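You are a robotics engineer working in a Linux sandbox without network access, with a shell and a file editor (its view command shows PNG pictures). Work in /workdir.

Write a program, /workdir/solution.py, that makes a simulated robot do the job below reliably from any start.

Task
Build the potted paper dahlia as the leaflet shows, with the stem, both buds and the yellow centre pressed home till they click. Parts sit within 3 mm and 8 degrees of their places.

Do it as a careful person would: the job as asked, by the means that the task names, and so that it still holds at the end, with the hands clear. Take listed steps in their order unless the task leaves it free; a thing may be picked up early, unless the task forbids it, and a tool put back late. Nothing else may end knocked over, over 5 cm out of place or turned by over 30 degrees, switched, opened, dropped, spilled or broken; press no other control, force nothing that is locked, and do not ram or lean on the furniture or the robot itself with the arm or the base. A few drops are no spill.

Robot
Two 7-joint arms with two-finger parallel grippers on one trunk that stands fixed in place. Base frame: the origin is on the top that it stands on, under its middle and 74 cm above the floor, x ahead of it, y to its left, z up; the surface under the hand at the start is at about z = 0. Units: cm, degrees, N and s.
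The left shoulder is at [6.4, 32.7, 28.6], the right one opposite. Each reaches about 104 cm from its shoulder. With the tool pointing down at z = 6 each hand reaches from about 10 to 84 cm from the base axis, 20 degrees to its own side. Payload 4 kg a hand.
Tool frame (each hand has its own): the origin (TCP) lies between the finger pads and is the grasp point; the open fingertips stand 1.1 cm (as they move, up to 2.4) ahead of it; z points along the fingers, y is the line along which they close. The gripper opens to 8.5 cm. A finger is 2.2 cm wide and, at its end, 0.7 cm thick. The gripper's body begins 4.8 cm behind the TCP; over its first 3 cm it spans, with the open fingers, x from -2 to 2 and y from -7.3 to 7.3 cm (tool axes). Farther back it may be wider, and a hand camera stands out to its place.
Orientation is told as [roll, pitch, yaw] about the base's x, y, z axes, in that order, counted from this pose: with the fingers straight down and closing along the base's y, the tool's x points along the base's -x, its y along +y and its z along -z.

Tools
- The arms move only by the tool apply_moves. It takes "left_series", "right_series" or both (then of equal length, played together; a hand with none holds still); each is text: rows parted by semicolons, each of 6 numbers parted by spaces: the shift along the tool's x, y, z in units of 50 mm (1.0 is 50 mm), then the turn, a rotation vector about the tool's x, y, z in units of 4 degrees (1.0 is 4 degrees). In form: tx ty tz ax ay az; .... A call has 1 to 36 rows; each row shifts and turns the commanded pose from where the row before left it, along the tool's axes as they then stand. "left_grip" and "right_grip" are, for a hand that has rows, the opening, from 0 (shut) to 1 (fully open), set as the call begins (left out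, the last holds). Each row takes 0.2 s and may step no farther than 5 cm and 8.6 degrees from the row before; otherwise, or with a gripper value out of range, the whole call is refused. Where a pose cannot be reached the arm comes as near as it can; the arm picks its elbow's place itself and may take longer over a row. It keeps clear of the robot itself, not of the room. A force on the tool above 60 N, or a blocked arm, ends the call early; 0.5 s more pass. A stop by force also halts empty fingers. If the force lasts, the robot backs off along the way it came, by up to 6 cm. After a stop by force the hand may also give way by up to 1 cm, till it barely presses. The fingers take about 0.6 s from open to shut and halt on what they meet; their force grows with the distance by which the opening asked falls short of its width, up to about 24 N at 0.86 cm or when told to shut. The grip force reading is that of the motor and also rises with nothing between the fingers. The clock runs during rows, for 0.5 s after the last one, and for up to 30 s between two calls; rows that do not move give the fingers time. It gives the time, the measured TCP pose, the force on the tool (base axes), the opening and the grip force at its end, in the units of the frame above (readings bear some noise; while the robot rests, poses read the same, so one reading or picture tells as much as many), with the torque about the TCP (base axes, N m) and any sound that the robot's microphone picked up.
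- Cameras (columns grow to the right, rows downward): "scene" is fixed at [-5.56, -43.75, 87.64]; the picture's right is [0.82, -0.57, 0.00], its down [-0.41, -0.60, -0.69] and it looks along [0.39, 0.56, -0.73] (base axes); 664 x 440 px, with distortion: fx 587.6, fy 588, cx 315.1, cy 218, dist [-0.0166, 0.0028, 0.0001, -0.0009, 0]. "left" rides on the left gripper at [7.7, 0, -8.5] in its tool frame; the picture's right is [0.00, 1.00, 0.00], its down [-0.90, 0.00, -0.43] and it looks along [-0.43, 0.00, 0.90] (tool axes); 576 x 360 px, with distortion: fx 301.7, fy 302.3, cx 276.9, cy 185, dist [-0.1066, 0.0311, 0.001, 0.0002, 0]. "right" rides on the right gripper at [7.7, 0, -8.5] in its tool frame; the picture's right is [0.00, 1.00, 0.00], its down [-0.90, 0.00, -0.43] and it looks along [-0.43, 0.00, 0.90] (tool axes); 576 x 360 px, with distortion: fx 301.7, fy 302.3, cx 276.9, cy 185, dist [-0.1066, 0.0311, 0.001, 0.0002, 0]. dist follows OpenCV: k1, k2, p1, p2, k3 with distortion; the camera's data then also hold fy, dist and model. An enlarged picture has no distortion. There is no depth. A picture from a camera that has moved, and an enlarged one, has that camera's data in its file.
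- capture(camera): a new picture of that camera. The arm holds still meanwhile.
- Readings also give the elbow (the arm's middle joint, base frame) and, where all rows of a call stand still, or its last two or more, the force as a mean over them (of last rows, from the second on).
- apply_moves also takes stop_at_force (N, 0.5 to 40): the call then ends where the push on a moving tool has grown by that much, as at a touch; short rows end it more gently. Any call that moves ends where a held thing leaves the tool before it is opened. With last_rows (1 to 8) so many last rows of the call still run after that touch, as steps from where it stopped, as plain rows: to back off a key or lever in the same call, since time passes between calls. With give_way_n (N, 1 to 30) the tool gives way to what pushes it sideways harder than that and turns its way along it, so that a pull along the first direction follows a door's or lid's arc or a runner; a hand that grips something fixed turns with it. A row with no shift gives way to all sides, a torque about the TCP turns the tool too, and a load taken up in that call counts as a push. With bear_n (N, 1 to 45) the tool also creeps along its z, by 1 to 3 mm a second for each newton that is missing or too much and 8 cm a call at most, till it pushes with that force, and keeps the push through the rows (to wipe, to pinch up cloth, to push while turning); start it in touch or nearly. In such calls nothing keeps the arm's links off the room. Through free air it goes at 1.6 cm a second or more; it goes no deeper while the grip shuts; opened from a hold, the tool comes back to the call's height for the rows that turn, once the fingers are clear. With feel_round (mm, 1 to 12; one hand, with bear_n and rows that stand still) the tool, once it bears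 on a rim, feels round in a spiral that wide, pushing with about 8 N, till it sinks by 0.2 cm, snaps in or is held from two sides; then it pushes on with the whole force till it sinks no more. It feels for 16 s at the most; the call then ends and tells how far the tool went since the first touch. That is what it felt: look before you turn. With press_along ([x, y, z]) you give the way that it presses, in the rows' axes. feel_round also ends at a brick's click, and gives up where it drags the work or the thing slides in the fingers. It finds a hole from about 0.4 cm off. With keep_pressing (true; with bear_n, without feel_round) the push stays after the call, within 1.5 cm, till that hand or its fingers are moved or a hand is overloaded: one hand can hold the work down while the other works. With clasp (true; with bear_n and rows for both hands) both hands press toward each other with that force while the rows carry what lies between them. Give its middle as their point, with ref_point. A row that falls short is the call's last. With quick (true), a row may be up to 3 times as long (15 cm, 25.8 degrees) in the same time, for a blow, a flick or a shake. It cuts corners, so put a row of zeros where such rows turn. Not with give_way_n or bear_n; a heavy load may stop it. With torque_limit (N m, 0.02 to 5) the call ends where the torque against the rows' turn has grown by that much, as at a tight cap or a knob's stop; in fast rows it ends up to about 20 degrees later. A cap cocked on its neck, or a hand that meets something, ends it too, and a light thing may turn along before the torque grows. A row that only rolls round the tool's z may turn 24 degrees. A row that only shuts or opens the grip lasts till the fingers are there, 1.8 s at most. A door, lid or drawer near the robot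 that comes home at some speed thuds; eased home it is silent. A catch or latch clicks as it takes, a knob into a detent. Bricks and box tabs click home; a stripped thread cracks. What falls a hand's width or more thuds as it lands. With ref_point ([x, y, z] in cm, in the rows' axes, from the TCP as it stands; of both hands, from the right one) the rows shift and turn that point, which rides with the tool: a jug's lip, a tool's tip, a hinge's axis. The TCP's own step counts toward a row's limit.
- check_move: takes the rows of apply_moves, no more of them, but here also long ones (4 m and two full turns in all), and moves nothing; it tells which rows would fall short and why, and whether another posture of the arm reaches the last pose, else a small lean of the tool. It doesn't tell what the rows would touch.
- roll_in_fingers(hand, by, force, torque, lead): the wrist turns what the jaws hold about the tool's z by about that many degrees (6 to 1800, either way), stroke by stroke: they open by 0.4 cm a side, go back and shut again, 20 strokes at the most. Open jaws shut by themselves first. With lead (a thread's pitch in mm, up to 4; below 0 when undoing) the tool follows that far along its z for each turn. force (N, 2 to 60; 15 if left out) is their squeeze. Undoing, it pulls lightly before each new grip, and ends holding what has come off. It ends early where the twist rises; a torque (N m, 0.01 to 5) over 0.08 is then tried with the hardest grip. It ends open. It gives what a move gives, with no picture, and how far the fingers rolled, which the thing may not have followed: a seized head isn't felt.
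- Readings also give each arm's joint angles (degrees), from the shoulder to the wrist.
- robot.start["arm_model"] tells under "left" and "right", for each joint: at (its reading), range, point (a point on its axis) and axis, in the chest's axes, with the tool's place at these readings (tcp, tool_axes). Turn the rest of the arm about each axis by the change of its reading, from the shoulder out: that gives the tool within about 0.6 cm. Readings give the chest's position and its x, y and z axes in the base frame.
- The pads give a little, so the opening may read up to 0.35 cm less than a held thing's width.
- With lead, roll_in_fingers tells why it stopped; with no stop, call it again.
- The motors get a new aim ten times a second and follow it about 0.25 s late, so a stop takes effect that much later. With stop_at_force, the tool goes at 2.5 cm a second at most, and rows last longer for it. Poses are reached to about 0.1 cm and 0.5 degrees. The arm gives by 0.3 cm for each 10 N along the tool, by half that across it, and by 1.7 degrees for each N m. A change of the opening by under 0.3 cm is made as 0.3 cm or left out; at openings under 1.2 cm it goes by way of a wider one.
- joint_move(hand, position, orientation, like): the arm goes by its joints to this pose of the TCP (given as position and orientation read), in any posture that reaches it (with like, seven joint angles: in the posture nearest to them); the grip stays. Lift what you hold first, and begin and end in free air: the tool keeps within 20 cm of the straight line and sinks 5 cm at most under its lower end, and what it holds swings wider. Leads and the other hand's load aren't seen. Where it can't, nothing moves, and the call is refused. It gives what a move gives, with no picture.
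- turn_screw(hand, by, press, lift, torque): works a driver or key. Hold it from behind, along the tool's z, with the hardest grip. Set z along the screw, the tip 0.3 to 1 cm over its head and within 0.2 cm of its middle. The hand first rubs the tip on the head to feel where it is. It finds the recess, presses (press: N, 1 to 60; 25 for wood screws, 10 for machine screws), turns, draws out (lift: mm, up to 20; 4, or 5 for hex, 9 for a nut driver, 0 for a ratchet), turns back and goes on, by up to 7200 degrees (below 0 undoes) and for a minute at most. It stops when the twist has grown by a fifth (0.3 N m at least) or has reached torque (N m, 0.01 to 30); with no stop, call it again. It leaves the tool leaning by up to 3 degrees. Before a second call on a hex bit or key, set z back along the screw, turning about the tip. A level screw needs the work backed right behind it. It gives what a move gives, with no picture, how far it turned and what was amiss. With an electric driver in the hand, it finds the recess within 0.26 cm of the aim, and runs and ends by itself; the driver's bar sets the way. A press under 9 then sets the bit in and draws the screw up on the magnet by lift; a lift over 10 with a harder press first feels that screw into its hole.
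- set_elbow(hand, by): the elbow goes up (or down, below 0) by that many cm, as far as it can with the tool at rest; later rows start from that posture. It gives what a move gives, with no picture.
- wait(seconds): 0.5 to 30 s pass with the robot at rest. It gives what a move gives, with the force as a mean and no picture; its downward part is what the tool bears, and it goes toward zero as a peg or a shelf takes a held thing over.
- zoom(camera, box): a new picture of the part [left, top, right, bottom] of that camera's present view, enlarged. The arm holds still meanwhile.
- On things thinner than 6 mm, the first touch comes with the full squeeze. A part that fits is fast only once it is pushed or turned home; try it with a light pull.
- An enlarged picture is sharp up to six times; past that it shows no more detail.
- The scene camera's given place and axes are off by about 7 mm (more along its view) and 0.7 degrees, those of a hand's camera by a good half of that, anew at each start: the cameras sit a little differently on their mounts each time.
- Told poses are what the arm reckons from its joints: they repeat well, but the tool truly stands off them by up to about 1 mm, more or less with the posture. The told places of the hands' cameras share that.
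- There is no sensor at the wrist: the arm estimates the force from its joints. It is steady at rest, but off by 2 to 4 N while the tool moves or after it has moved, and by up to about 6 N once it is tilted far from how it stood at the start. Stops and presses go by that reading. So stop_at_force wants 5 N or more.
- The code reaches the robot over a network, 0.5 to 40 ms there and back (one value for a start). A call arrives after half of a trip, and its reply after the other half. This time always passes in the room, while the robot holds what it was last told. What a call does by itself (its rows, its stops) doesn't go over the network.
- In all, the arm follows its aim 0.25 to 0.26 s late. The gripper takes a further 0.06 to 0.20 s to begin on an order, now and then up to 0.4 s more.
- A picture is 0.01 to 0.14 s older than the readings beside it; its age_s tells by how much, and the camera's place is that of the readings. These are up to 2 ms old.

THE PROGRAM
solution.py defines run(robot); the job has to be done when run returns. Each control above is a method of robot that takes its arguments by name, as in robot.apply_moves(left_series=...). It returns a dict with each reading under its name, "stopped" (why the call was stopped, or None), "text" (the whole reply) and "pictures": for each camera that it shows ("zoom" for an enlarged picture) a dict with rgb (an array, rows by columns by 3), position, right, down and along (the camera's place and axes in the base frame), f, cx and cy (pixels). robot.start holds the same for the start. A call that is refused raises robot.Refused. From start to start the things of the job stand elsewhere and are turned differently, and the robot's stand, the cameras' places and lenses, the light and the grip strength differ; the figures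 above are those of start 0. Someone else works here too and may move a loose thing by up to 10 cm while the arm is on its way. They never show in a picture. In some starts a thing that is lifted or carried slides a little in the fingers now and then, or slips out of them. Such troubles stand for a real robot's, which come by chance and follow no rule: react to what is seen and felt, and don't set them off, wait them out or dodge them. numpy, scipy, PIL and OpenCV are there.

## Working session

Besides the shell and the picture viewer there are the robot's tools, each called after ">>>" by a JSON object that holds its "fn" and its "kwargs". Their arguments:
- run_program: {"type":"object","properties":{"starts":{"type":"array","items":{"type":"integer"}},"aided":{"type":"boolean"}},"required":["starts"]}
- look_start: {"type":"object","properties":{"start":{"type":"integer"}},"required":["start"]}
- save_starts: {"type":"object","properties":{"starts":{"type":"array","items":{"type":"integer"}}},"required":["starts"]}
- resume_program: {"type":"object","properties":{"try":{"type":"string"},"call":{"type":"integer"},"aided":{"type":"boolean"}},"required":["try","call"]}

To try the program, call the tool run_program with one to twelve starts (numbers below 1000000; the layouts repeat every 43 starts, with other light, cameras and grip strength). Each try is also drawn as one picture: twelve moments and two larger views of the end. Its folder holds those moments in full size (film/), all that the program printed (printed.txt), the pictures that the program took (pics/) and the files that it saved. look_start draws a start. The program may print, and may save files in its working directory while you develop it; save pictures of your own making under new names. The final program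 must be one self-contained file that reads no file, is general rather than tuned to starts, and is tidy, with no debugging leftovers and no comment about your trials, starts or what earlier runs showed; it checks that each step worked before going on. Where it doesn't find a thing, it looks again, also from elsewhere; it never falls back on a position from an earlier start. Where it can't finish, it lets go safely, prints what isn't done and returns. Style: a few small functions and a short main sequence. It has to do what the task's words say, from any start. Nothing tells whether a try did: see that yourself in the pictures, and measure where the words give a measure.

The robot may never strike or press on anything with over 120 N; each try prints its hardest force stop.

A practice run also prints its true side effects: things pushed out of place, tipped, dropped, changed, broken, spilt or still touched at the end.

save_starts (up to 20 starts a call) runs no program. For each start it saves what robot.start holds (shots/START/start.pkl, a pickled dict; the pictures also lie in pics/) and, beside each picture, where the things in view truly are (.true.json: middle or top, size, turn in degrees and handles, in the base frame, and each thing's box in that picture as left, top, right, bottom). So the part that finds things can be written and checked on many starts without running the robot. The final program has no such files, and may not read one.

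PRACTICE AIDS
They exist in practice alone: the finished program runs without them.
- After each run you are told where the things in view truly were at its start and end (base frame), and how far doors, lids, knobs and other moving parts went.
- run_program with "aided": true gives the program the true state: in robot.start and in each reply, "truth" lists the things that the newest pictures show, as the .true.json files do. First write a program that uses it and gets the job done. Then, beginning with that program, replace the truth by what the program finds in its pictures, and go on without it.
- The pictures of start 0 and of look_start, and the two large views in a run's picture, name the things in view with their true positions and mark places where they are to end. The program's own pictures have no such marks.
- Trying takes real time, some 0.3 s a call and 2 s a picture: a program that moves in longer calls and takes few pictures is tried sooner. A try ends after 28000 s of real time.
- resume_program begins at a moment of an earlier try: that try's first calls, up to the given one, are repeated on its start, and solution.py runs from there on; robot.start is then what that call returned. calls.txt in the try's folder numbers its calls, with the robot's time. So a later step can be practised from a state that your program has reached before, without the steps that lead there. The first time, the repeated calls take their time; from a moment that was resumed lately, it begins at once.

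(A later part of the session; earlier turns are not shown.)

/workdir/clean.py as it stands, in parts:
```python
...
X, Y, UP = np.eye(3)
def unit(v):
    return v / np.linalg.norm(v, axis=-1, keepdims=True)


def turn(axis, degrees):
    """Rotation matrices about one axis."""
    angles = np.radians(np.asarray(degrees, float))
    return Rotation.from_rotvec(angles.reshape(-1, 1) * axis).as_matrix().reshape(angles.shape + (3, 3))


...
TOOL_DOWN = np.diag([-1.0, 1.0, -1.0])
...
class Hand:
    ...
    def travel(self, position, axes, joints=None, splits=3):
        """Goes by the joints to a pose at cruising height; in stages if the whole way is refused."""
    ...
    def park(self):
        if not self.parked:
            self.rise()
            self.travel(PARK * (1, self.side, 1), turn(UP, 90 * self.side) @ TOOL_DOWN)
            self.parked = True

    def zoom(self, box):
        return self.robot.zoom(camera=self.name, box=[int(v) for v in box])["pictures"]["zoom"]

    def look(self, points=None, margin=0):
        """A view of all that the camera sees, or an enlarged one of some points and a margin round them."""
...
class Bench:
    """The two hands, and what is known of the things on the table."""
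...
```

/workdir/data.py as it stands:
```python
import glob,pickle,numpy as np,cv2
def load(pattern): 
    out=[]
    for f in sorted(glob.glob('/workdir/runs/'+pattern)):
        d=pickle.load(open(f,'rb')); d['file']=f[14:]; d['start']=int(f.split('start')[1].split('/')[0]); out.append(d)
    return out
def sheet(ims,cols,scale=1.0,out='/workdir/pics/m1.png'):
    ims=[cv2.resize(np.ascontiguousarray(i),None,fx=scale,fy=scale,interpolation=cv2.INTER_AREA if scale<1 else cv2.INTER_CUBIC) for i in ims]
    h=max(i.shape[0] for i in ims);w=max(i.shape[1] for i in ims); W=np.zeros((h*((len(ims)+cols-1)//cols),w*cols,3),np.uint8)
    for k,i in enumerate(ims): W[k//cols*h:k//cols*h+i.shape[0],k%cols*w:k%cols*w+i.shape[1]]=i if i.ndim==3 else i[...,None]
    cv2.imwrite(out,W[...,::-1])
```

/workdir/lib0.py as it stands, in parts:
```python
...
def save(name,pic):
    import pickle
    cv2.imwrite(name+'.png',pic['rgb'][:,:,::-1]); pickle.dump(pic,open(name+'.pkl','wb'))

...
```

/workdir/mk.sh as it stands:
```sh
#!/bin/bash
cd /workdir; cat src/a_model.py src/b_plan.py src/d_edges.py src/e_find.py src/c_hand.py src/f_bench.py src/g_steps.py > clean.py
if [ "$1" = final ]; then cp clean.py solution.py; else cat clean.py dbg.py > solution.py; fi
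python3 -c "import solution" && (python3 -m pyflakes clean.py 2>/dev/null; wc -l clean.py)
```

```bash
cd /workdir && cat src/g_steps.py dbg.py
```

```text
# ---------------------------------------------------------------- taking, moving and building in

# A held part: the grasp, its pose in the tool when it was taken and when it was last seen, and where it lay.
Load = namedtuple("Load", "kind grasp taken held origin")


def tool_pose(axes, held, goal):
    """The pose of the tool, turned the least from `axes`, at which a part held so is at a goal."""
    axes = swing(axes @ held.axis, goal.axis) @ axes
    return goal.foot - axes @ held.foot, axes


def check_grip(hand):
    """Measures how the part lies in the fingers: it may have shifted as they shut, and slid down since."""
    kind, grip, (position, axes) = hand.load.kind, hand.load.grasp.grip, hand.pose()
    taken, seen = (Pose(position + axes @ held.foot, axes @ held.axis) for held in (hand.load.taken, hand.load.held))
    view, pivot = hand.look(outline(kind, taken), 1.8), taken.at(grip.hold)
    aside = np.cross(unit(taken.at(grip.hold / 2) - view.eye), axes[:, 1])
    pads = axes[:, 1]
    free = freedoms([0.05 * pads, (0.05 if kind is STEM else 0.15) * aside, 0.25 * UP],
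                    [(1.5 if kind is STEM else 4) * pads, (2.5 if grip.frail else 0.8) * np.cross(pads, taken.axis)])
    slides = np.arange(0, 4, 0.5) if kind is STEM else [0, 0]
    guesses = [seen] + [Pose(taken.foot - slide * UP, taken.axis) for slide in slides]
    pose, match = max((fit_round(view, SHAPES[kind], guess, pivot, free) for guess in guesses), key=lambda f: f[1])
    if match < 0.15:
        raise Trouble(f"the {kind.name} does not lie in the fingers as it should")
    if match > 0.24:
        hand.load = hand.load._replace(held=Pose((pose.foot - position) @ axes, pose.axis @ axes))


def take(bench, part, grasp):
    """Takes a part from the table and lifts it to cruising height; gives the hand."""
    kind, (_, grip, held, visit) = part.kind, grasp
    bench.tried[visit.side, held.axis.tobytes()] += 1
    bench.loose.remove(part)
    hand, pose, way = bench.use(visit.side), part.pose, unit(visit.path[4] - visit.path[5])
    hand.approach(visit, grip.opening)
    for slack, least, distance in ((0.3, GOOD_MATCH, 4), (0.15, 0.22, 3)):
        pose, match = measure(hand, kind, pose, slack)
        if match < least:
            raise Trouble(f"the {kind.name} is no longer where it was")
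        position, axes = tool_pose(visit.axes, held, pose)
        hand.move(position + distance * way, axes)
    sink = 0.5 if kind in (LEAF, LARGE, MEDIUM) else 0  # round a short hub, the fingertips go down onto the paper
    if hand.touch(position + 0.8 * way, step=0.5) > 0.3 or hand.touch(position - sink * way) > 0.4 + sink:
        raise Trouble(f"something is in the way of the fingers at the {kind.name}")
    if hand.reply["stopped"]:
        hand.follow(hand.aim[0] + (-0.3 if sink else 0.05) * way, axes, 0.5)
    gap = hand.squeeze(grip.width) if grip.frail else hand.grip(0)
    if abs(gap - grip.width + 0.1) > 0.45:
        raise Trouble(f"the fingers missed the {kind.name}")
    held = Pose((pose.foot - hand.pose()[0]) @ axes, held.axis)
    hand.load = Load(kind, grasp, held, held, pose)
    hand.move(position + 4 * way, step=1.5)
    hand.move(visit.path[3::-1])
    return hand


def carry(hand, goals, posts):
    """Brings the held part to 10 cm from the goal that is easiest to reach; gives that goal and the visit."""
    load = hand.load
    visits = [plan_visit(hand.side, load.kind, load.grasp.grip.release(), load.held, goal, posts) for goal in goals]
    goal, visit = min(zip(goals, visits), key=lambda plan: plan[1].cost)
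    if not np.isfinite(visit.cost):
        raise Trouble(f"the {load.kind.name} can't be brought to its place as it is held")
    hand.approach(visit)
    return goal, visit


def let_go(hand):
    grip, hand.load = hand.load.grasp.grip, None
    hand.grip(grip.release())


def put_down(bench, hand, spot, visit):
    """From 10 cm above a spot, sets the held part down on the table."""
    position, axes = tool_pose(hand.aim[1], hand.load.held, spot)
    way = unit(visit.path[4] - visit.path[5])
    hand.move(position + 4 * way, axes)
    if hand.touch(position + 0.8 * way, step=0.5) < 0.3:
        hand.touch(position - 0.1 * way)
    let_go(hand)
    hand.move(hand.aim[0] + 4 * way, step=1.5)
    hand.move(visit.path[3::-1], gap=FULL_GAP)
    bench.scan(hand)


def fresh_grasps(bench, part, grips, done):
    """The ways to take a part once so many others are in; those that have been tried in vain cost more."""
    grasps = plan_grasps(part.kind, grips, part.pose, bench.posts(done, part))
    return [g._replace(cost=g.cost + 4 * bench.tried[g.visit.side, g.held.axis.tobytes()]) for g in grasps]


def plan_part(bench, part, done):
    """The best grasp for building in a part once so many others are in."""
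    kind, grasps = part.kind, fresh_grasps(bench, part, part.kind.grips, done)
    return plan_transfer(kind, grasps, bench.seats(kind), bench.posts_at_seat(kind, done, part))


def free_spots(bench, part):
    """Poses on open table from which a part could be built in, the roomiest first."""
    kind, done = part.kind, max(ORDER.index(part.kind), bench.done)
    posts = [(x, y, radius, 0, 30) for x, y, radius, _, _ in bench.posts(done, part) + bench.posts(bench.done, part)]
    places = np.stack(np.meshgrid(np.arange(22, 50, 3.0), np.arange(-39, 40, 3.0), 0), -1).reshape(-1, 3)
    room = np.minimum(clearance(places + UP, max(kind.radius, kind.length / 2), posts + ROBOT_POSTS), 7)
    room -= np.linalg.norm(places - (35, bench.pot[1] / 2, 0), axis=1) / 15
    middle = part.pose.at(kind.length / 2) * (1, 1, 0)
    for place in places[np.argsort(-room)[:12:2]]:
        for spin in turn(UP, [0, 60, -60, 120, -120, 180] if part.pose.lies() else [0]):
            spot = Pose(place + spin @ (part.pose.foot - middle), spin @ part.pose.axis)
            if plan_part(bench, Part(kind, spot), done).cost < 19:
                yield spot


def make_room(bench):
    """Moves each part that could not be built in from where it lies, when its turn comes, onto open table."""
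    for part in list(bench.loose):
        kind, posts = part.kind, bench.posts(bench.done, part)
        if kind is STEM and not part.pose.lies():
            continue
        if plan_part(bench, part, max(ORDER.index(kind), bench.done)).cost > 25:
            grasps = fresh_grasps(bench, part, kind.spare_grips or kind.grips, bench.done)
            for spot in free_spots(bench, part) if grasps else ():
                grasp = plan_transfer(kind, grasps, [spot], posts)
                if np.isfinite(grasp.cost):
                    hand = take(bench, part, grasp)
                    put_down(bench, hand, *carry(hand, [spot], posts))
                    break


def sight_seat(bench, hand, seat, mouth):
    """Measures where the socket or the dowel's tip is, from just above it; gives the seat below it.

    A held ring hides the dowel, so the hand steps aside with it where there is room.
    """
    kind = hand.load.kind
    tip, (hover, axes) = np.r_[seat.foot[:2], mouth], hand.aim
    views = [] if kind in RINGS else [hand.look(tip, 2)]
    for side in (1, -1) if kind in RINGS else ():
        place, load = tip - axes @ (6.5, 10.5 * side, 8.5), load_balls(kind, hand.load.held) + (0, 0, 0, 1)
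        path = np.array([[hover, place, place]])
        if np.isfinite(best_visit(hand.side, path, axes[None], 2, bench.posts(bench.done), load).cost):
            if hand.follow(place, axes, 3.5):
                views.append(hand.look([tip, seat.foot], 1.8))
            hand.move(hover)
    if not views:
        return seat
    shape, free = SOCKETS.get(kind) or dowel(kind.seat), freedoms([0.35 * X, 0.35 * Y])
    fits = [fit_round(view, shape, Pose(tip * (1, 1, 0), UP), tip, free) for view in views]
    places = [pose.foot for pose, match in fits if match > 0.15]
    if not places:
        raise Trouble("the pot is no longer where it was")
    return Pose(np.mean(places, 0) + kind.seat * UP, UP)


def enter(bench, hand, seat):
    """Gets the held part into its socket, or onto the dowel, and as far down as it goes freely; the stem goes home."""
    kind = hand.load.kind
    mouth = POT.length if kind in (STEM, BUD) else DOWEL_TOP
    depth = mouth - kind.seat
    hand.clicked = False
    for attempt in range(4):
        position, axes = tool_pose(hand.aim[1], hand.load.held, seat)
        hand.move(hand.aim[0], axes)
        if hand.touch(position + (depth + 3) * UP, step=0.5) > 0.5:
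            raise Trouble("something is in the way above the pot")
        expected, seat = seat, sight_seat(bench, hand, seat, mouth)
        bench.pot = bench.pot + seat.foot - expected.foot
        check_grip(hand)
        position, axes = tool_pose(hand.aim[1], hand.load.held, seat)
        hand.move(position + (depth + 0.6) * UP, axes, step=1.5)
        lowest = position + (depth - 1 if kind in (BUD, CENTRE) else 0) * UP
        hand.touch(lowest)
        if hand.read("position")[2] > position[2] + depth - 0.5 and attempt:
            hand.press(8, rows=3, feel_round=5)
        if hand.read("position")[2] < position[2] + depth - 0.5:
            if kind is STEM or hand.read("position")[2] > lowest[2] + 0.4:
                hand.press(30 if kind is STEM else 8)
            if hand.clicked if kind is STEM else hand.read("position")[2] < lowest[2] + 0.4:
                return seat
        hand.move(np.r_[hand.aim[0][:2], position[2] + depth + 1.5], step=1.5)
    raise Trouble(f"the {kind.name} does not go in")


def press_home(hand, kind, seat):
    """Presses on a part that stands in its place, with the lowest spot of the shut fingers, till it clicks."""
    axes = hand.aim[1]
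    corner = -1.1 * np.clip(4 * axes[2, 0], -1, 1), 0, fingertip(0) - axes[2, 0] ** 2
    position = seat.at(kind.length) - axes @ corner
    hand.move(position + 2.5 * UP, step=1.5)
    hand.grip(0)
    hand.touch(position - 0.6 * UP)
    for force in (18, 24, 30) if hand.reply["stopped"] else ():
        hand.press(force)
        if hand.clicked:
            return hand.move(hand.aim[0] + 2 * UP, step=1.5)
    raise Trouble(f"the {kind.name} does not click home")


def fetch_and_set(bench, kind):
    """Fetches a part and sets it in its place; gives that place."""
    bench.find(kind)
    make_room(bench)
    bench.find(kind)
    plans = [(part, plan_part(bench, part, bench.done)) for part in bench.loose if part.kind is kind]
    part, grasp = min(plans, key=lambda plan: plan[1].cost)
    if not np.isfinite(grasp.cost):
        raise Trouble(f"no hand can bring the {kind.name} to its place")
    hand = take(bench, part, grasp)
    check_grip(hand)
    seat, visit = carry(hand, bench.seats(kind), bench.posts_at_seat(kind, bench.done))
    seat = enter(bench, hand, seat)
    let_go(hand)
    if kind in (BUD, CENTRE):
        press_home(hand, kind, seat)
    else:
        hand.move(hand.aim[0] + 8 * UP, step=1.5)
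    hand.move(visit.path[3::-1])
    return seat


def finish_in_place(bench, kind):
    """Looks whether a part that has left the fingers stands in its place; if so, presses it home and gives the place."""
    grip, posts = kind.grips[0], bench.posts_at_seat(kind, bench.done)
    for seat in bench.seats(kind):
        above = Pose(seat.at(3.0 * (kind is STEM)), UP)
        visit = min((plan_visit(side, kind, grip.release(), held, above, posts)
                     for held in grip.poses() for side in (1, -1)), key=lambda visit: visit.cost // 5)
        hand = bench.use(visit.side)
        hand.approach(visit, FULL_GAP)
        pose, match = measure(hand, kind, Pose(seat.at(0.2), UP), 0.2, rise=0.2)
        colour, along, radii, _ = MARKS[kind][0]
        marks = [(colour, np.outer(np.linspace(*along, 24), UP) + np.linspace(*radii, 24)[:, None] * SPIRAL, 1)]
        found = match > 0.22 and placements([hand.look()], marks, pose.foot[None], [0])[0].any()
        if found and kind not in RINGS:
            hand.clicked = False
            hand.grip(0)
            press_home(hand, kind, pose)
        hand.move(visit.path[3::-1])
        if found:
            return pose
    return None


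def build_in(bench, kind):
    """Builds in the next part."""
    if bench.pot is None:
        bench.find(POT)
    seat = bench.tried and bench.lacks(kind) and finish_in_place(bench, kind) or fetch_and_set(bench, kind)
    bench.sockets.discard(round((seat.foot - bench.pot) @ bench.row / SOCKET_PITCH))
    bench.done += 1
    bench.tried.clear()


def clear_hands(bench):
    """Puts back what a hand still holds, and lifts both hands clear."""
    for hand in bench.hands.values():
        if hand.load:
            hand.approach(hand.load.grasp.visit)
            put_down(bench, hand, hand.load.origin, hand.load.grasp.visit)
        elif hand.aim[0][2] < CRUISE - 11:
            hand.grip(np.clip(hand.read("finger_gap") + 0.7, 2.4, FULL_GAP))
        hand.rise()


def persist(bench, kind):
    """Builds in a part, taking stock anew after each mishap; false if it can't be done."""
    for attempt in range(6):
        try:
            if attempt or not bench.done:
                clear_hands(bench)
                bench.survey()
            build_in(bench, kind)
            return True
        except Trouble as trouble:
            print(trouble)
    return False


def run(robot):
    bench = Bench(robot)
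    while bench.done < len(ORDER) and persist(bench, ORDER[bench.done]):
        pass
    try:
        clear_hands(bench)
        for hand in bench.hands.values():
            hand.park()
    except Trouble as trouble:
        print(trouble)
    if bench.done < len(ORDER):
        print("not built in:", ", ".join(kind.name for kind in ORDER[bench.done:]))


# ================= development logging =================
import pickle as _pk, functools as _ft, time as _tm, traceback as _tb
_S=dict(n=0,truth={},ctx=[],t=0,calls=0,views=[])
_NAMES={'dahlia stem':STEM,'dahlia bud':BUD,'leaf ring':LEAF,'large petal ring':LARGE,'medium petal ring':MEDIUM,'small petal ring':SMALL,'dahlia centre':CENTRE,'plaster-filled pot':POT}
def _log(*a):
    with open('log.txt','a') as f: print(f"[{_S['calls']:3d} {_S['t']:4.0f}]",*a,file=f)
def angle(a,b): return np.degrees(np.arccos(np.clip(a@b,-1,1)))
def _r(v,n=2): return '('+' '.join(f'{x:.{n}f}' for x in np.atleast_1d(v))+')'
class _Spy:
    def __init__(s,r): s._r=r; s.start=r.start; s.Refused=r.Refused
    def __getattr__(s,name):
        def f(**k):
            try: d=getattr(s._r,name)(**k)
            except s._r.Refused as e: _S['calls']+=1; _log('REFUSED',name,str(e)[:60],*([k['hand'],_r(k['position'],0),_r(k['like'],0)] if 'like' in k else [])); raise
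            _S['calls']+=1; _S['t']=d.get('time_s',_S['t'])
            if 'pictures' in d and d['pictures']: _S['truth']=d.get('truth') or []
            h='left' if any(x.startswith('left') for x in k) or k.get('hand')=='left' else 'right'
            if name not in('zoom','wait') and (d['stopped'] or d.get('heard') or 'bear_n' in k and k['bear_n']>1 ):
                _log('   ',h,{a:b for a,b in k.items() if a in('bear_n','feel_round','stop_at_force')},_r(d[h+'_position']),'F',_r(d[h+'_wrist_force'],0),'gap',d[h+'_finger_gap'],'heard',d.get('heard'),'|',str(d['stopped']).replace('the force on the tool changed by as much as was asked','FORCE').split(';')[0][:90],*[f'{a}={b}' for a,b in d.items() if 'felt' in a or 'feel' in a])
            return d
        return f
_look=Hand.look
def _look2(self,points=None,margin=0):
    v=_look(self,points,margin); _S['n']+=1; v.n=_S['n']; v.truth=_S['truth']; v.tool=self.pose()
    _pk.dump(dict(rgb=v.rgb.astype(np.uint8),f=v.focus,cx=v.middle[0],cy=v.middle[1],eye=v.eye,axes=v.axes,wood=v.wood,truth=v.truth,pose=v.tool,hand=self.name,ctx=list(_S['ctx']),load=self.load and (self.load.kind.name,*self.load.held)),open(f'v{v.n:03d}.pkl','wb'))
    return v
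Hand.look=_look2
def _true(name,near):
    T=[t for t in _S['truth'] if _NAMES.get(t['name']) is name]
    return min(T,key=lambda t:np.linalg.norm(t['centre']-near)) if T else None
_fr=fit_round
def fit_round(view,shape,pose,pivot,free):
    p,q=_fr(view,shape,pose,pivot,free)
    with open('fits.pkl','ab') as f: _pk.dump(dict(views=[view.n],shape=tuple(shape),guess=tuple(pose),pivot=pivot,free=free,pose=tuple(p),match=q,ctx=list(_S['ctx'])),f)
    if _S.get('fit',(0,))[0]!=view.n or q>_S['fit'][2]: _S['fit']=(view.n,p,q)
    return p,q
_fc=fit_camera
def fit_camera(v):
    r=_fc(v); _S['n']+=1
    _pk.dump(dict(rgb=v.rgb.astype(np.uint8),f=v.focus,cx=v.middle[0],cy=v.middle[1],eye=v.eye,axes=v.axes,wood=None,ctx=['cal'],mount=r),open(f"v{_S['n']:03d}.pkl",'wb')); return r
_sq=Hand.squeeze
def _sq2(s,w):
    g=_sq(s,w); _log('   squeezed gap',g,'force',s.read('finger_force')); return g
Hand.squeeze=_sq2
def _cmp(kind,p):
    c=p.at(kind.length/2); t=_true(kind,c)
    return f"mid {_r(c)} tilt {angle(p.axis,UP):.0f} az {np.degrees(np.arctan2(-p.axis[1],-p.axis[0])):.0f}"+(f" ERR {_r(c-t['centre'])} tilt {t['tilt']} yaw {t['yaw']}" if t else '')
def _wrap(name,after=None,before=None):
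    f=globals()[name]
    def g(*a,**k):
        _S['ctx'].append(name)
        try:
            if before: before(*a,**k)
            r=f(*a,**k)
            if after: after(r,*a,**k)
            return r
        except Trouble as e:
            if not getattr(e,'seen',0): _log('TROUBLE',name,e); e.seen=1
            if name=='build_in': _pk.dump(dict(done=a[0].done,loose=[(p.kind.name,*p.pose) for p in a[0].loose],pot=a[0].pot,row=a[0].row,sockets=a[0].sockets,leaflet=a[0].leaflet,block=a[0].block),open(f"bench{_S['calls']}.pkl",'wb'))
            raise
        finally: _S['ctx'].pop()
    globals()[name]=g
_wrap('measure',lambda r,h,k,g,s,*a,**kw:_log(f"measure v{_S['n']}",h.name,k.name,s,f'q {r[1]:.2f}',_cmp(k,r[0])))
def _cg(r,h):
    k,held=h.load.kind,h.load.held; P,A=h.pose(); c=P+A@held.at(k.length/2); t=_true(k,c)
    _log(f"grip v{_S['n']}",k.name,f"q {_S['fit'][2]:.2f}",'F',h.read('finger_force'),'gap',h.read('finger_gap'),'at',_r(held.at(h.load.grasp.grip.hold)),'lean',_r([np.degrees(np.arctan2(-held.axis[0],-held.axis[2])),np.degrees(np.arcsin(held.axis[1]))],1),f"tilt {angle(A@held.axis,UP):.0f}",*(['TRUE',_r((t['centre']-P)@A),'tilt',t['tilt'],'err',_r((c-t['centre'])@A)] if t else []))
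_wrap('check_grip',_cg)
def _ss(r,b,h,seat,mouth):
    t=_true(POT,seat.foot) if h.load.kind is STEM else _true(STEM,seat.foot) if h.load.kind is not BUD else None
    _log(f"seat v{_S['n']}",f"q {_S['fit'][2]:.2f}",_r(r.foot),'moved',_r(r.foot-seat.foot),'ERR '+_r((r.foot-t['centre'])[:2])+f" tilt {t['tilt']}" if t else '')
_wrap('sight_seat',_ss)
_wrap('take',before=lambda b,p,g:_log('TAKE',p.kind.name,g.visit.side,f'cost {g.cost:.1f} width {g.grip.width} lean {np.degrees(np.arctan2(-g.held.axis[0],-g.held.axis[2])):.0f}',_r(g.visit.path[-1],1)))
_wrap('carry',lambda r,*a,**k:_log(f'carried cost {r[1].cost:.1f}',_r(r[1].path[-1],1)))
_wrap('enter',lambda r,*a:_log('entered',_r(a[1].read('position')+a[1].pose()[1]@a[1].load.held.foot-r.foot)))
_wrap('fit_pot',lambda r,*a:_log(f"pot v{_S['n']}",_r(r[0]),_r(r[1]),f'q {r[2]:.2f}'))
_wrap('put_down',before=lambda b,h,s,v:_log('PUT DOWN',h.load.kind.name,_r(s.foot,1)))
_wrap('finish_in_place',lambda r,*a:_log('IN PLACE',r))
for _n in ('build_in','clear_hands','make_room'): _wrap(_n)
_run=run
def run(robot):
    t0=_tm.time()
    try: _run(_Spy(robot))
    except Exception: _log(_tb.format_exc()); raise
    finally: _log('END real',round(_tm.time()-t0),'cpu',round(_tm.process_time()),'pictures',_S['n'])
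```

View /workdir/start0/pics/000_scene.png

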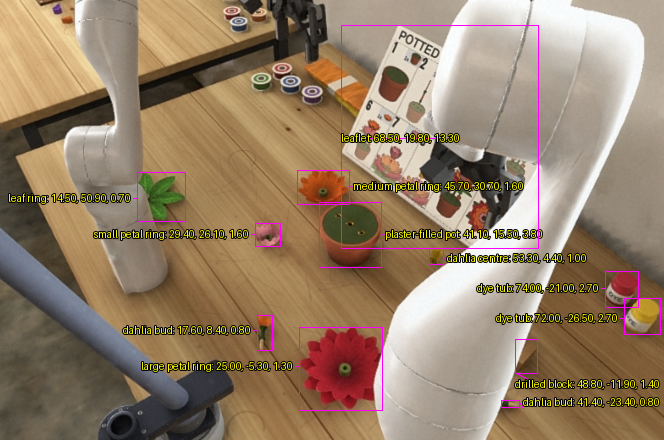

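```bash
cd /workdir && ls; ls runs* 2>/dev/null | tail -5; ls pics | head -80; cat tr.py lv.py
```

```text
clean.py
data.py
dbg.py
e1.py
e2.py
e3.py
e4.py
e5.py
e6.py
e7.py
ed.py
ex.py
last.sh
lib0.py
lv.py
mk.sh
mont.py
o.txt
o1.txt
o2.txt
pics
pr.sh
runs
shots
slides.py
solution.py
src
src_027
src_028
start0
t1.py
t10.py
t11.py
t12.py
t13.py
t14.py
t15.py
t2.py
t3.py
t4.py
t5.py
t6.py
t7.py
t8.py
t9.py
t_cal.py
t_col.py
t_find.py
t_lf.py
t_near.py
t_near2.py
t_near3.py
t_off.py
t_plan.py
t_plan2.py
t_room.py
t_shape.py
t_sock.py
t_st.py
t_sv.py
tool_layouts.py
tr.py
tv.py
x1.py
x2.py
x3.py
034_start13
034_start16
034_start3
034_start7
034_start8
a.png
b.png
g0.png
g1.png
g2.png
l11.png
l20.png
l22.png
l26.png
l36.png
l37.png
l5.png
l6.png
m1.png
m2.png
import sys,re
# context before each trouble
run=sys.argv[1]; n=int(sys.argv[2]) if len(sys.argv)>2 else 6; mx=int(sys.argv[3]) if len(sys.argv)>3 else 99
L=[l.rstrip() for l in open(f'runs/{run}/log.txt')]
L=[l for l in L if not re.search(r'measure v\d+ \w+ [a-z ]+ 0\.5 ',l)]
keep=set(); k=0
for i,l in enumerate(L):
    if 'TROUBLE' in l and k<mx:
        k+=1; j=i
        while j>0 and 'TAKE' not in L[j] and i-j<n: j-=1
        keep|=set(range(j,i+1))
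for i in sorted(keep):
    l=L[i].replace("stopped in row","row").replace(" heard None","").replace("'stop_at_force': 6","touch").replace(" hand)",")"); print(re.sub(r' +',' ',l)[:190])
"""live-run helpers"""
import pickle,glob,sys,numpy as np,cv2
from data import sheet
from clean import *
import clean as c
NAMES={'dahlia stem':STEM,'dahlia bud':BUD,'leaf ring':LEAF,'large petal ring':LARGE,'medium petal ring':MEDIUM,'small petal ring':SMALL,'dahlia centre':CENTRE,'plaster-filled pot':POT}
KINDS={k.name:k for k in NAMES.values()}
def V(run,n):
    d=pickle.load(open(f'/workdir/runs/{run}/v{n:03d}.pkl','rb')); v=View(d,d['eye'],d['axes'],d['wood']); v.d=d; return v
def fits(run):
    out=[]
    with open(f'/workdir/runs/{run}/fits.pkl','rb') as f:
        while True:
            try: out.append(pickle.load(f))
            except EOFError: return out
def draw(v,P=None,col=(0,255,255),gamma=.75,label=None,im=None):
    if im is None: im=(255*np.clip(v.rgb/255,0,1)**gamma).astype(np.uint8).copy()
    if P is not None:
        for u in v.pixels(P):
            if np.abs(u).max()<5000: cv2.circle(im,tuple(int(x) for x in np.round(u*16)),20,col,-1,cv2.LINE_AA,4)
    if label: cv2.putText(im,label,(4,16),0,.55,(255,255,255),2); cv2.putText(im,label,(4,16),0,.55,(0,0,0),1)
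    return im
def show(items,cols=3,scale=.75):
    ims=[]
    for run,n in items:
        v=V(run,n); F=[f for f in fits(run) if n in f['views']]; P=None
        if F: f=max(F,key=lambda f:f['match']); P=round_edges(Shape(*f['shape']),Pose(*f['pose']),v.eye)[0]
        ims.append(draw(v,P,label=f'{run[4:]} v{n}'))
    sheet(ims,cols,scale)
if __name__=='__main__':
    it=[];run=None
    for a in sys.argv[1:]:
        if 'start' in a: run=a
        else: it.append((run,int(a)))
    show(it)
```

```bash
cd /workdir && ls runs | tr '\n' ' '; ls runs/001*/ runs/001*/pics runs/002*/pics 2>/dev/null | head -60; cat shots/0/pics/*scene*.true.json | head -60
```

```text
002_start1 005_start0 006_start0 007_start0 008_start0 009_start0 010_start0 011_start0 012_start0 013_start0 014_start0 015_start0 016_start0 017_start0 018_start0 019_start36 020_start1 020_start2 020_start3 020_start4 020_start5 020_start6 021_start1 021_start10 021_start2 021_start20 021_start22 021_start26 021_start3 021_start36 021_start37 021_start41 021_start5 021_start7 022_start43 022_start44 022_start45 022_start46 022_start47 022_start48 022_start49 022_start50 022_start51 022_start52 022_start53 022_start54 023_start0 023_start1 024_start1 025_start1 026_start0 026_start1 026_start10 026_start11 026_start2 026_start3 026_start4 026_start5 026_start6 026_start7 026_start8 026_start9 027_start1 027_start3 027_start4 027_start5 028_start0 028_start10 028_start11 028_start2 028_start20 028_start36 028_start37 028_start4 028_start6 028_start7 028_start8 028_start9 029_start0 029_start4 030_start0 030_start10 030_start36 030_start55 030_start56 030_start57 030_start58 030_start59 030_start60 030_start61 030_start62 030_start9 031_start100 031_start103 031_start134 031_start65 031_start67 031_start70 031_start73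 031_start75 031_start76 031_start83 031_start85 031_start96 032_start0 032_start1 033_start1 033_start3 034_start1 034_start13 034_start16 034_start3 034_start7 034_start8 runs/002_start1/pics:
000_left.json
000_left.png
000_right.json
000_right.png
000_scene.json
000_scene.png
{"time_s": 0.0, "things": [{"name": "plaster-filled pot", "centre": [41.1, 15.5, 3.8], "size": [11.3, 11.3, 7.5], "yaw": -81.0, "tilt": 0, "foot_top_z": [0.0, 7.5], "box": [319, 202, 381, 267]}, {"name": "leaf ring", "centre": [14.5, 50.9, 0.7], "size": [15.9, 16.3, 1.3], "yaw": 18.0, "tilt": 0, "foot_top_z": [0.0, 1.3], "box": [137, 172, 185, 221]}, {"name": "large petal ring", "centre": [25.0, -5.3, 1.3], "size": [14.8, 14.8, 2.7], "yaw": -87.0, "tilt": 0, "foot_top_z": [0.0, 2.7], "box": [299, 327, 382, 410]}, {"name": "medium petal ring", "centre": [45.7, 30.7, 1.6], "size": [10.5, 10.6, 3.2], "yaw": -83.0, "tilt": 0, "foot_top_z": [0.0, 3.2], "box": [297, 170, 349, 204]}, {"name": "small petal ring", "centre": [29.4, 26.1, 1.6], "size": [5.1, 5.0, 3.2], "yaw": 118.0, "tilt": 0, "foot_top_z": [0.0, 3.2], "box": [255, 223, 280, 246]}, {"name": "dahlia stem", "centre": [48.8, -11.9, 8.6], "size": [1.8, 1.8, 15.8], "yaw": -81.0, "tilt": 0, "foot_top_z": [0.7, 16.6]}, {"name": "dahlia bud", "centre": [17.6, 8.4, 0.8], "size": [2.5, 2.5, 6.1], "yaw": -126.0, "tilt": 79, "foot_top_z": [-1.0, 2.6], "box": [257, 315, 272, 350]}, {"name": "dahlia bud", "centre": [41.4, -23.4, 0.8], "size": [2.5, 2.5, 6.1], "yaw": -40.0, "tilt": 79, "foot_top_z": [-1.0, 2.6], "box": [501, 400, 519, 407]}, {"name": "dahlia centre", "centre": [53.3, 4.4, 1.0], "size": [2.2, 2.2, 2.8], "yaw": -155.0, "tilt": 84, "foot_top_z": [-0.2, 2.3], "box": [429, 248, 443, 264]}, {"name": "drilled block", "centre": [48.8, -11.9, 1.4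], "size": [18.4, 4.4, 2.8], "yaw": -81.0, "tilt": 0, "foot_top_z": [0.0, 2.8], "box": [515, 339, 537, 373]}, {"name": "leaflet", "centre": [68.5, 19.8, 13.3], "size": [42.0, 19.3, 26.5], "yaw": -84.0, "tilt": 0, "foot_top_z": [0.0, 26.5], "box": [341, 25, 538, 248]}, {"name": "dye tub", "centre": [74.0, -21.0, 2.7], "size": [4.0, 4.0, 5.3], "yaw": -80.0, "tilt": 0, "foot_top_z": [0.0, 5.3], "box": [605, 271, 638, 307]}, {"name": "dye tub", "centre": [72.0, -26.5, 2.7], "size": [4.0, 4.0, 5.3], "yaw": -115.0, "tilt": 0, "foot_top_z": [0.0, 5.3], "box": [624, 298, 660, 334]}]}
```

```bash
cd /workdir && cat > x4.py <<'EOF'
def _run(robot):
    b=Bench(robot)
    for hand in sorted(b.hands.values(), key=lambda hand: -hand.side * hand.aim[0][1]): hand.park()
    from PIL import Image
    p=robot.zoom(camera='scene',box=[335,15,545,255])['pictures']['zoom']; Image.fromarray(p['rgb']).save('lf_scene.png')
    h=b.hands[1]
    h.travel(np.array([40,22,30.]), turn(Y,-50)@turn(UP,180)@TOOL_DOWN)
    p=robot.capture(camera='left')['pictures']['left']; Image.fromarray(p['rgb']).save('lf_hand.png')
    for i,box in enumerate([(335,20,440,130),(430,40,545,170),(335,110,440,220),(420,140,545,255)]):
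        p=robot.zoom(camera='scene',box=list(box))['pictures']['zoom']; Image.fromarray(p['rgb']).save(f'lf_{i}.png')
EOF
cat clean.py dbg.py x4.py > solution.py
```

```text
(no output)
```

>>> {"fn": "run_program", "kwargs": {"starts": [0], "aided": true}}

```text
start 0: the program ran to its end; ended at 30 s after 11 calls; force stops 0; side effects: none; picture: runs/035_start0/film.png
truly, at the start (base frame, cm): plaster-filled pot middle [41.1, 15.5, 3.8], turned -81.0 degrees; leaf ring middle [14.5, 50.9, 0.7], turned 18.0 degrees; large petal ring middle [25.0, -5.3, 1.3], turned -87.0 degrees; medium petal ring middle [45.7, 30.7, 1.6], turned -83.0 degrees; small petal ring middle [29.4, 26.1, 1.6], turned 118.0 degrees; dahlia stem middle [48.8, -11.9, 8.6], turned -81.0 degrees; dahlia bud middle [17.6, 8.4, 0.8], turned -126.0 degrees; dahlia bud middle [41.4, -23.4, 0.8], turned -40.0 degrees; dahlia centre middle [53.3, 4.4, 1.0], turned -155.0 degrees; drilled block middle [48.8, -11.9, 1.4], turned -81.0 degrees; leaflet middle [68.5, 19.8, 13.3], turned -84.0 degrees; dye tub middle [74.0, -21.0, 2.7], turned -80.0 degrees; dye tub middle [72.0, -26.5, 2.7], turned -115.0 degrees
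truly, at the end (base frame, cm): plaster-filled pot middle [41.1, 15.5, 3.8], turned -81.0 degrees; leaf ring middle [14.5, 50.9, 0.7], turned 18.0 degrees; medium petal ring middle [45.7, 30.7, 1.6], turned -83.0 degrees; dahlia stem middle [48.8, -11.9, 8.6], turned -81.0 degrees; dahlia bud middle [41.4, -23.4, 0.8], turned -40.0 degrees; dahlia centre middle [53.3, 4.4, 1.0], turned -155.0 degrees; leaflet middle [68.5, 19.8, 13.3], turned -84.0 degrees
```

```bash
cd /workdir && ./mk.sh; python -c "
from PIL import Image
import glob
ims=[Image.open(f'runs/035_start0/{n}.png') for n in ('lf_scene','lf_hand')]
print([i.size for i in ims])
W=sum(i.size[0] for i in ims);H=max(i.size[1] for i in ims)
o=Image.new('RGB',(W,H));x=0
for i in ims: o.paste(i,(x,0));x+=i.size[0]
o=o.resize((int(W*1.4),int(H*1.4)),Image.LANCZOS)
o.save('pics/a.png')"
```

```text
1146 clean.py
[(664, 441), (576, 360)]
```

View /workdir/pics/a.png

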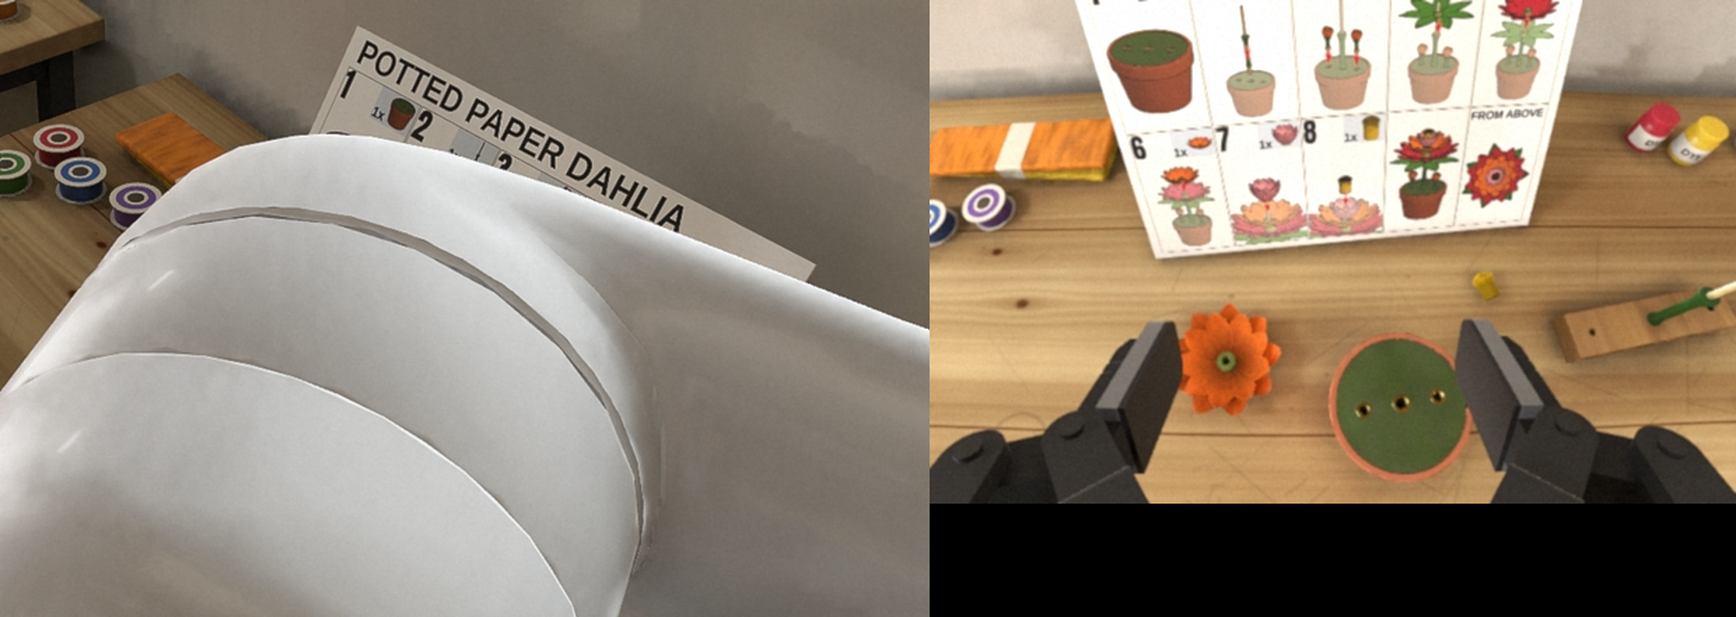

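```bash
cd /workdir && cat > x4.py <<'EOF'
def _run(robot):
    b=Bench(robot)
    for hand in sorted(b.hands.values(), key=lambda hand: -hand.side * hand.aim[0][1]): hand.park()
    from PIL import Image
    h=b.hands[1]
    h.travel(np.array([44,22,24.]), turn(Y,-75)@turn(UP,180)@TOOL_DOWN)
    p=robot.capture(camera='left')['pictures']['left']; Image.fromarray(p['rgb']).save('lf_hand.png')
    c=np.array([68.5,19.8,13.3]); back=turn(UP,6)@X; side=np.cross(UP,back); up=unit(0.45*back+0.89*UP)
    for i,(s,u) in enumerate([(12,6),(-4,6),(-14,6),(12,-7),(-2,-7),(-13,-7)]):
        v=h.look(c+s*side+u*up,7.5); Image.fromarray(v.rgb.astype(np.uint8)).save(f'lf_{i}.png')
EOF
cat clean.py dbg.py x4.py > solution.py
```

```text
(no output)
```

>>> {"fn": "run_program", "kwargs": {"starts": [0], "aided": true}}

```text
start 0: the program crashed; ended at 24 s after 10 calls; force stops 0; side effects: none; picture: runs/036_start0/film.png
truly, at the start (base frame, cm): plaster-filled pot middle [41.1, 15.5, 3.8], turned -81.0 degrees; leaf ring middle [14.5, 50.9, 0.7], turned 18.0 degrees; large petal ring middle [25.0, -5.3, 1.3], turned -87.0 degrees; medium petal ring middle [45.7, 30.7, 1.6], turned -83.0 degrees; small petal ring middle [29.4, 26.1, 1.6], turned 118.0 degrees; dahlia stem middle [48.8, -11.9, 8.6], turned -81.0 degrees; dahlia bud middle [17.6, 8.4, 0.8], turned -126.0 degrees; dahlia bud middle [41.4, -23.4, 0.8], turned -40.0 degrees; dahlia centre middle [53.3, 4.4, 1.0], turned -155.0 degrees; drilled block middle [48.8, -11.9, 1.4], turned -81.0 degrees; leaflet middle [68.5, 19.8, 13.3], turned -84.0 degrees; dye tub middle [74.0, -21.0, 2.7], turned -80.0 degrees; dye tub middle [72.0, -26.5, 2.7], turned -115.0 degrees
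truly, at the end (base frame, cm): plaster-filled pot middle [41.1, 15.5, 3.8], turned -81.0 degrees; leaf ring middle [14.5, 50.9, 0.7], turned 18.0 degrees; large petal ring middle [25.0, -5.3, 1.3], turned -87.0 degrees; medium petal ring middle [45.7, 30.7, 1.6], turned -83.0 degrees; small petal ring middle [29.4, 26.1, 1.6], turned 118.0 degrees; dahlia stem middle [48.8, -11.9, 8.6], turned -81.0 degrees; dahlia bud middle [41.4, -23.4, 0.8], turned -40.0 degrees; dahlia centre middle [53.3, 4.4, 1.0], turned -155.0 degrees
st recent call last):
  File "solution.py", line 679, in travel
    reply = self.robot.joint_move(hand=self.name, position=position.tolist(), orientation=told.tolist(),
                                  like=joints.tolist())
  File "solution.py", line 1161, in f
    try: d=getattr(s._r,name)(**k)
           ~~~~~~~~~~~~~~~~~~^^^^^
           ~~~~~~~~~~~~^^
Refused: it found no way there; nothing moved

During handling of the above exception, another exception occurred:

Traceback (most recent call last):
  File "solution.py", line 679, in travel
    reply = self.robot.joint_move(hand=self.name, position=position.tolist(), orientation=told.tolist(),
  File "solution.py", line 1161, in f
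    try: d=getattr(s._r,name)(**k)
           ~~~~~~~~~~~~~~~~~~^^^^^
Refused: it found no way there; nothing moved

During handling of the above exception, another exception occurred:

Traceback (most recent call last):
  File "solution.py", line 1230, in run
    try: _run(_Spy(robot))
         ~~~~^^^^^^^^^^^^^
  File "solution.py", line 1238, in _run
    h.travel(np.array([44,22,24.]), turn(Y,-75)@turn(UP,180)@TOOL_DOWN)
    ~~~~~~~~^^^^^^^^^^^^^^^^^^^^^^^^^^^^^^^^^^^^^^^^^^^^^^^^^^^^^^^^^^^
  File "solution.py", line 687, in travel
    return self.travel(position, axes, joints, splits - 1)
           ~~~~~~~~~~~^^^^^^^^^^^^^^^^^^^^^^^^^^^^^^^^^^^^
  File "solution.py", line 687, in travel
    return self.travel(position, axes, joints, splits - 1)
           ~~~~~~~~~~~^^^^^^^^^^^^^^^^^^^^^^^^^^^^^^^^^^^^
  File "solution.py", line 686, in travel
    self.travel(*tool_at(self.side, stage), stage, splits - 1)
    ~~~~~~~~~~~^^^^^^^^^^^^^^^^^^^^^^^^^^^^^^^^^^^^^^^^^^^^^^^
  File "solution.py", line 683, in travel
    raise Trouble(f"the {self.name} arm is stuck: {refusal}")
<run_path>.Trouble: the left arm is stuck: it found no way there; nothing moved
```

```bash
cd /workdir && ./mk.sh; python -c "
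from PIL import Image
ims=[Image.open(f'runs/036_start0/lf_{n}.png') for n in range(6)]
w,h=ims[0].size
o=Image.new('RGB',(3*w,2*h))
for k,i in enumerate(ims): o.paste(i,(k%3*w,k//3*h))
o.save('pics/a.png')"
```

```text
1146 clean.pyTraceback (most recent call last):
  File "<string>", line 3, in <module>
    ims=[Image.open(f'runs/036_start0/lf_{n}.png') for n in range(6)]
         ~~~~~~~~~~^^^^^^^^^^^^^^^^^^^^^^^^^^^^^^^
    fp = builtins.open(filename, "rb")
FileNotFoundError: [Errno 2] No such file or directory: 'runs/036_start0/lf_0.png'
```

View /workdir/pics/a.png

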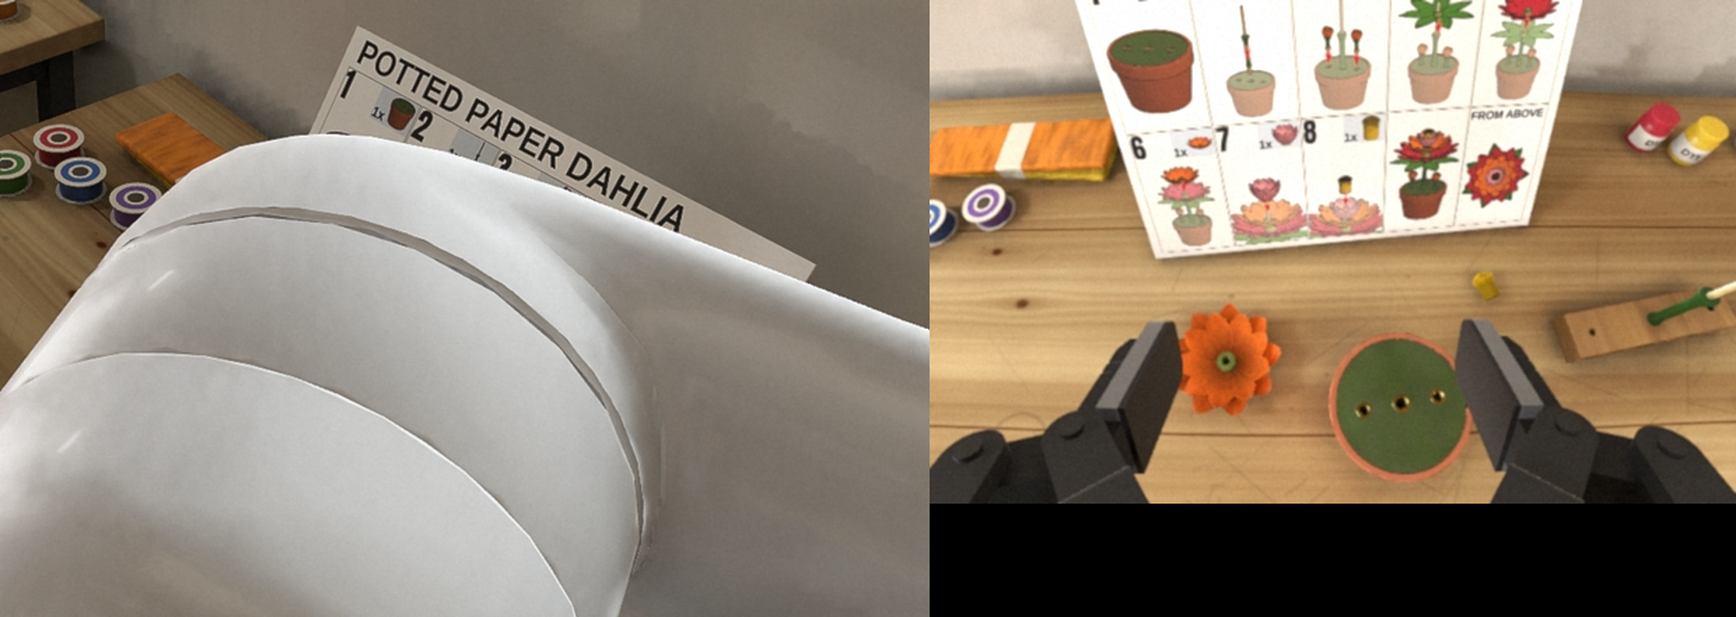

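```bash
cd /workdir && sed -i 's/np.array(\[44,22,24.\]), turn(Y,-75)/np.array([42,22,32.]), turn(Y,-55)/; s/,7.5); Image/,6.5); Image/' x4.py && cat clean.py dbg.py x4.py > solution.py
```

```text
(no output)
```

>>> {"fn": "run_program", "kwargs": {"starts": [0], "aided": true}}

```text
start 0: the program ran to its end; ended at 31 s after 12 calls; force stops 0; side effects: none; picture: runs/037_start0/film.png
truly, at the start (base frame, cm): plaster-filled pot middle [41.1, 15.5, 3.8], turned -81.0 degrees; leaf ring middle [14.5, 50.9, 0.7], turned 18.0 degrees; large petal ring middle [25.0, -5.3, 1.3], turned -87.0 degrees; medium petal ring middle [45.7, 30.7, 1.6], turned -83.0 degrees; small petal ring middle [29.4, 26.1, 1.6], turned 118.0 degrees; dahlia stem middle [48.8, -11.9, 8.6], turned -81.0 degrees; dahlia bud middle [17.6, 8.4, 0.8], turned -126.0 degrees; dahlia bud middle [41.4, -23.4, 0.8], turned -40.0 degrees; dahlia centre middle [53.3, 4.4, 1.0], turned -155.0 degrees; drilled block middle [48.8, -11.9, 1.4], turned -81.0 degrees; leaflet middle [68.5, 19.8, 13.3], turned -84.0 degrees; dye tub middle [74.0, -21.0, 2.7], turned -80.0 degrees; dye tub middle [72.0, -26.5, 2.7], turned -115.0 degrees
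truly, at the end (base frame, cm): plaster-filled pot middle [41.1, 15.5, 3.8], turned -81.0 degrees; leaf ring middle [14.5, 50.9, 0.7], turned 18.0 degrees; medium petal ring middle [45.7, 30.7, 1.6], turned -83.0 degrees; dahlia stem middle [48.8, -11.9, 8.6], turned -81.0 degrees; dahlia bud middle [41.4, -23.4, 0.8], turned -40.0 degrees; leaflet middle [68.5, 19.8, 13.3], turned -84.0 degrees
```

```bash
cd /workdir && ./mk.sh; python -c "
from PIL import Image
ims=[Image.open(f'runs/037_start0/lf_{n}.png') for n in range(6)]
w,h=ims[0].size
o=Image.new('RGB',(3*w,2*h))
for k,i in enumerate(ims): o.paste(i,(k%3*w,k//3*h))
o.save('pics/a.png')"
```

```text
1146 clean.py
```

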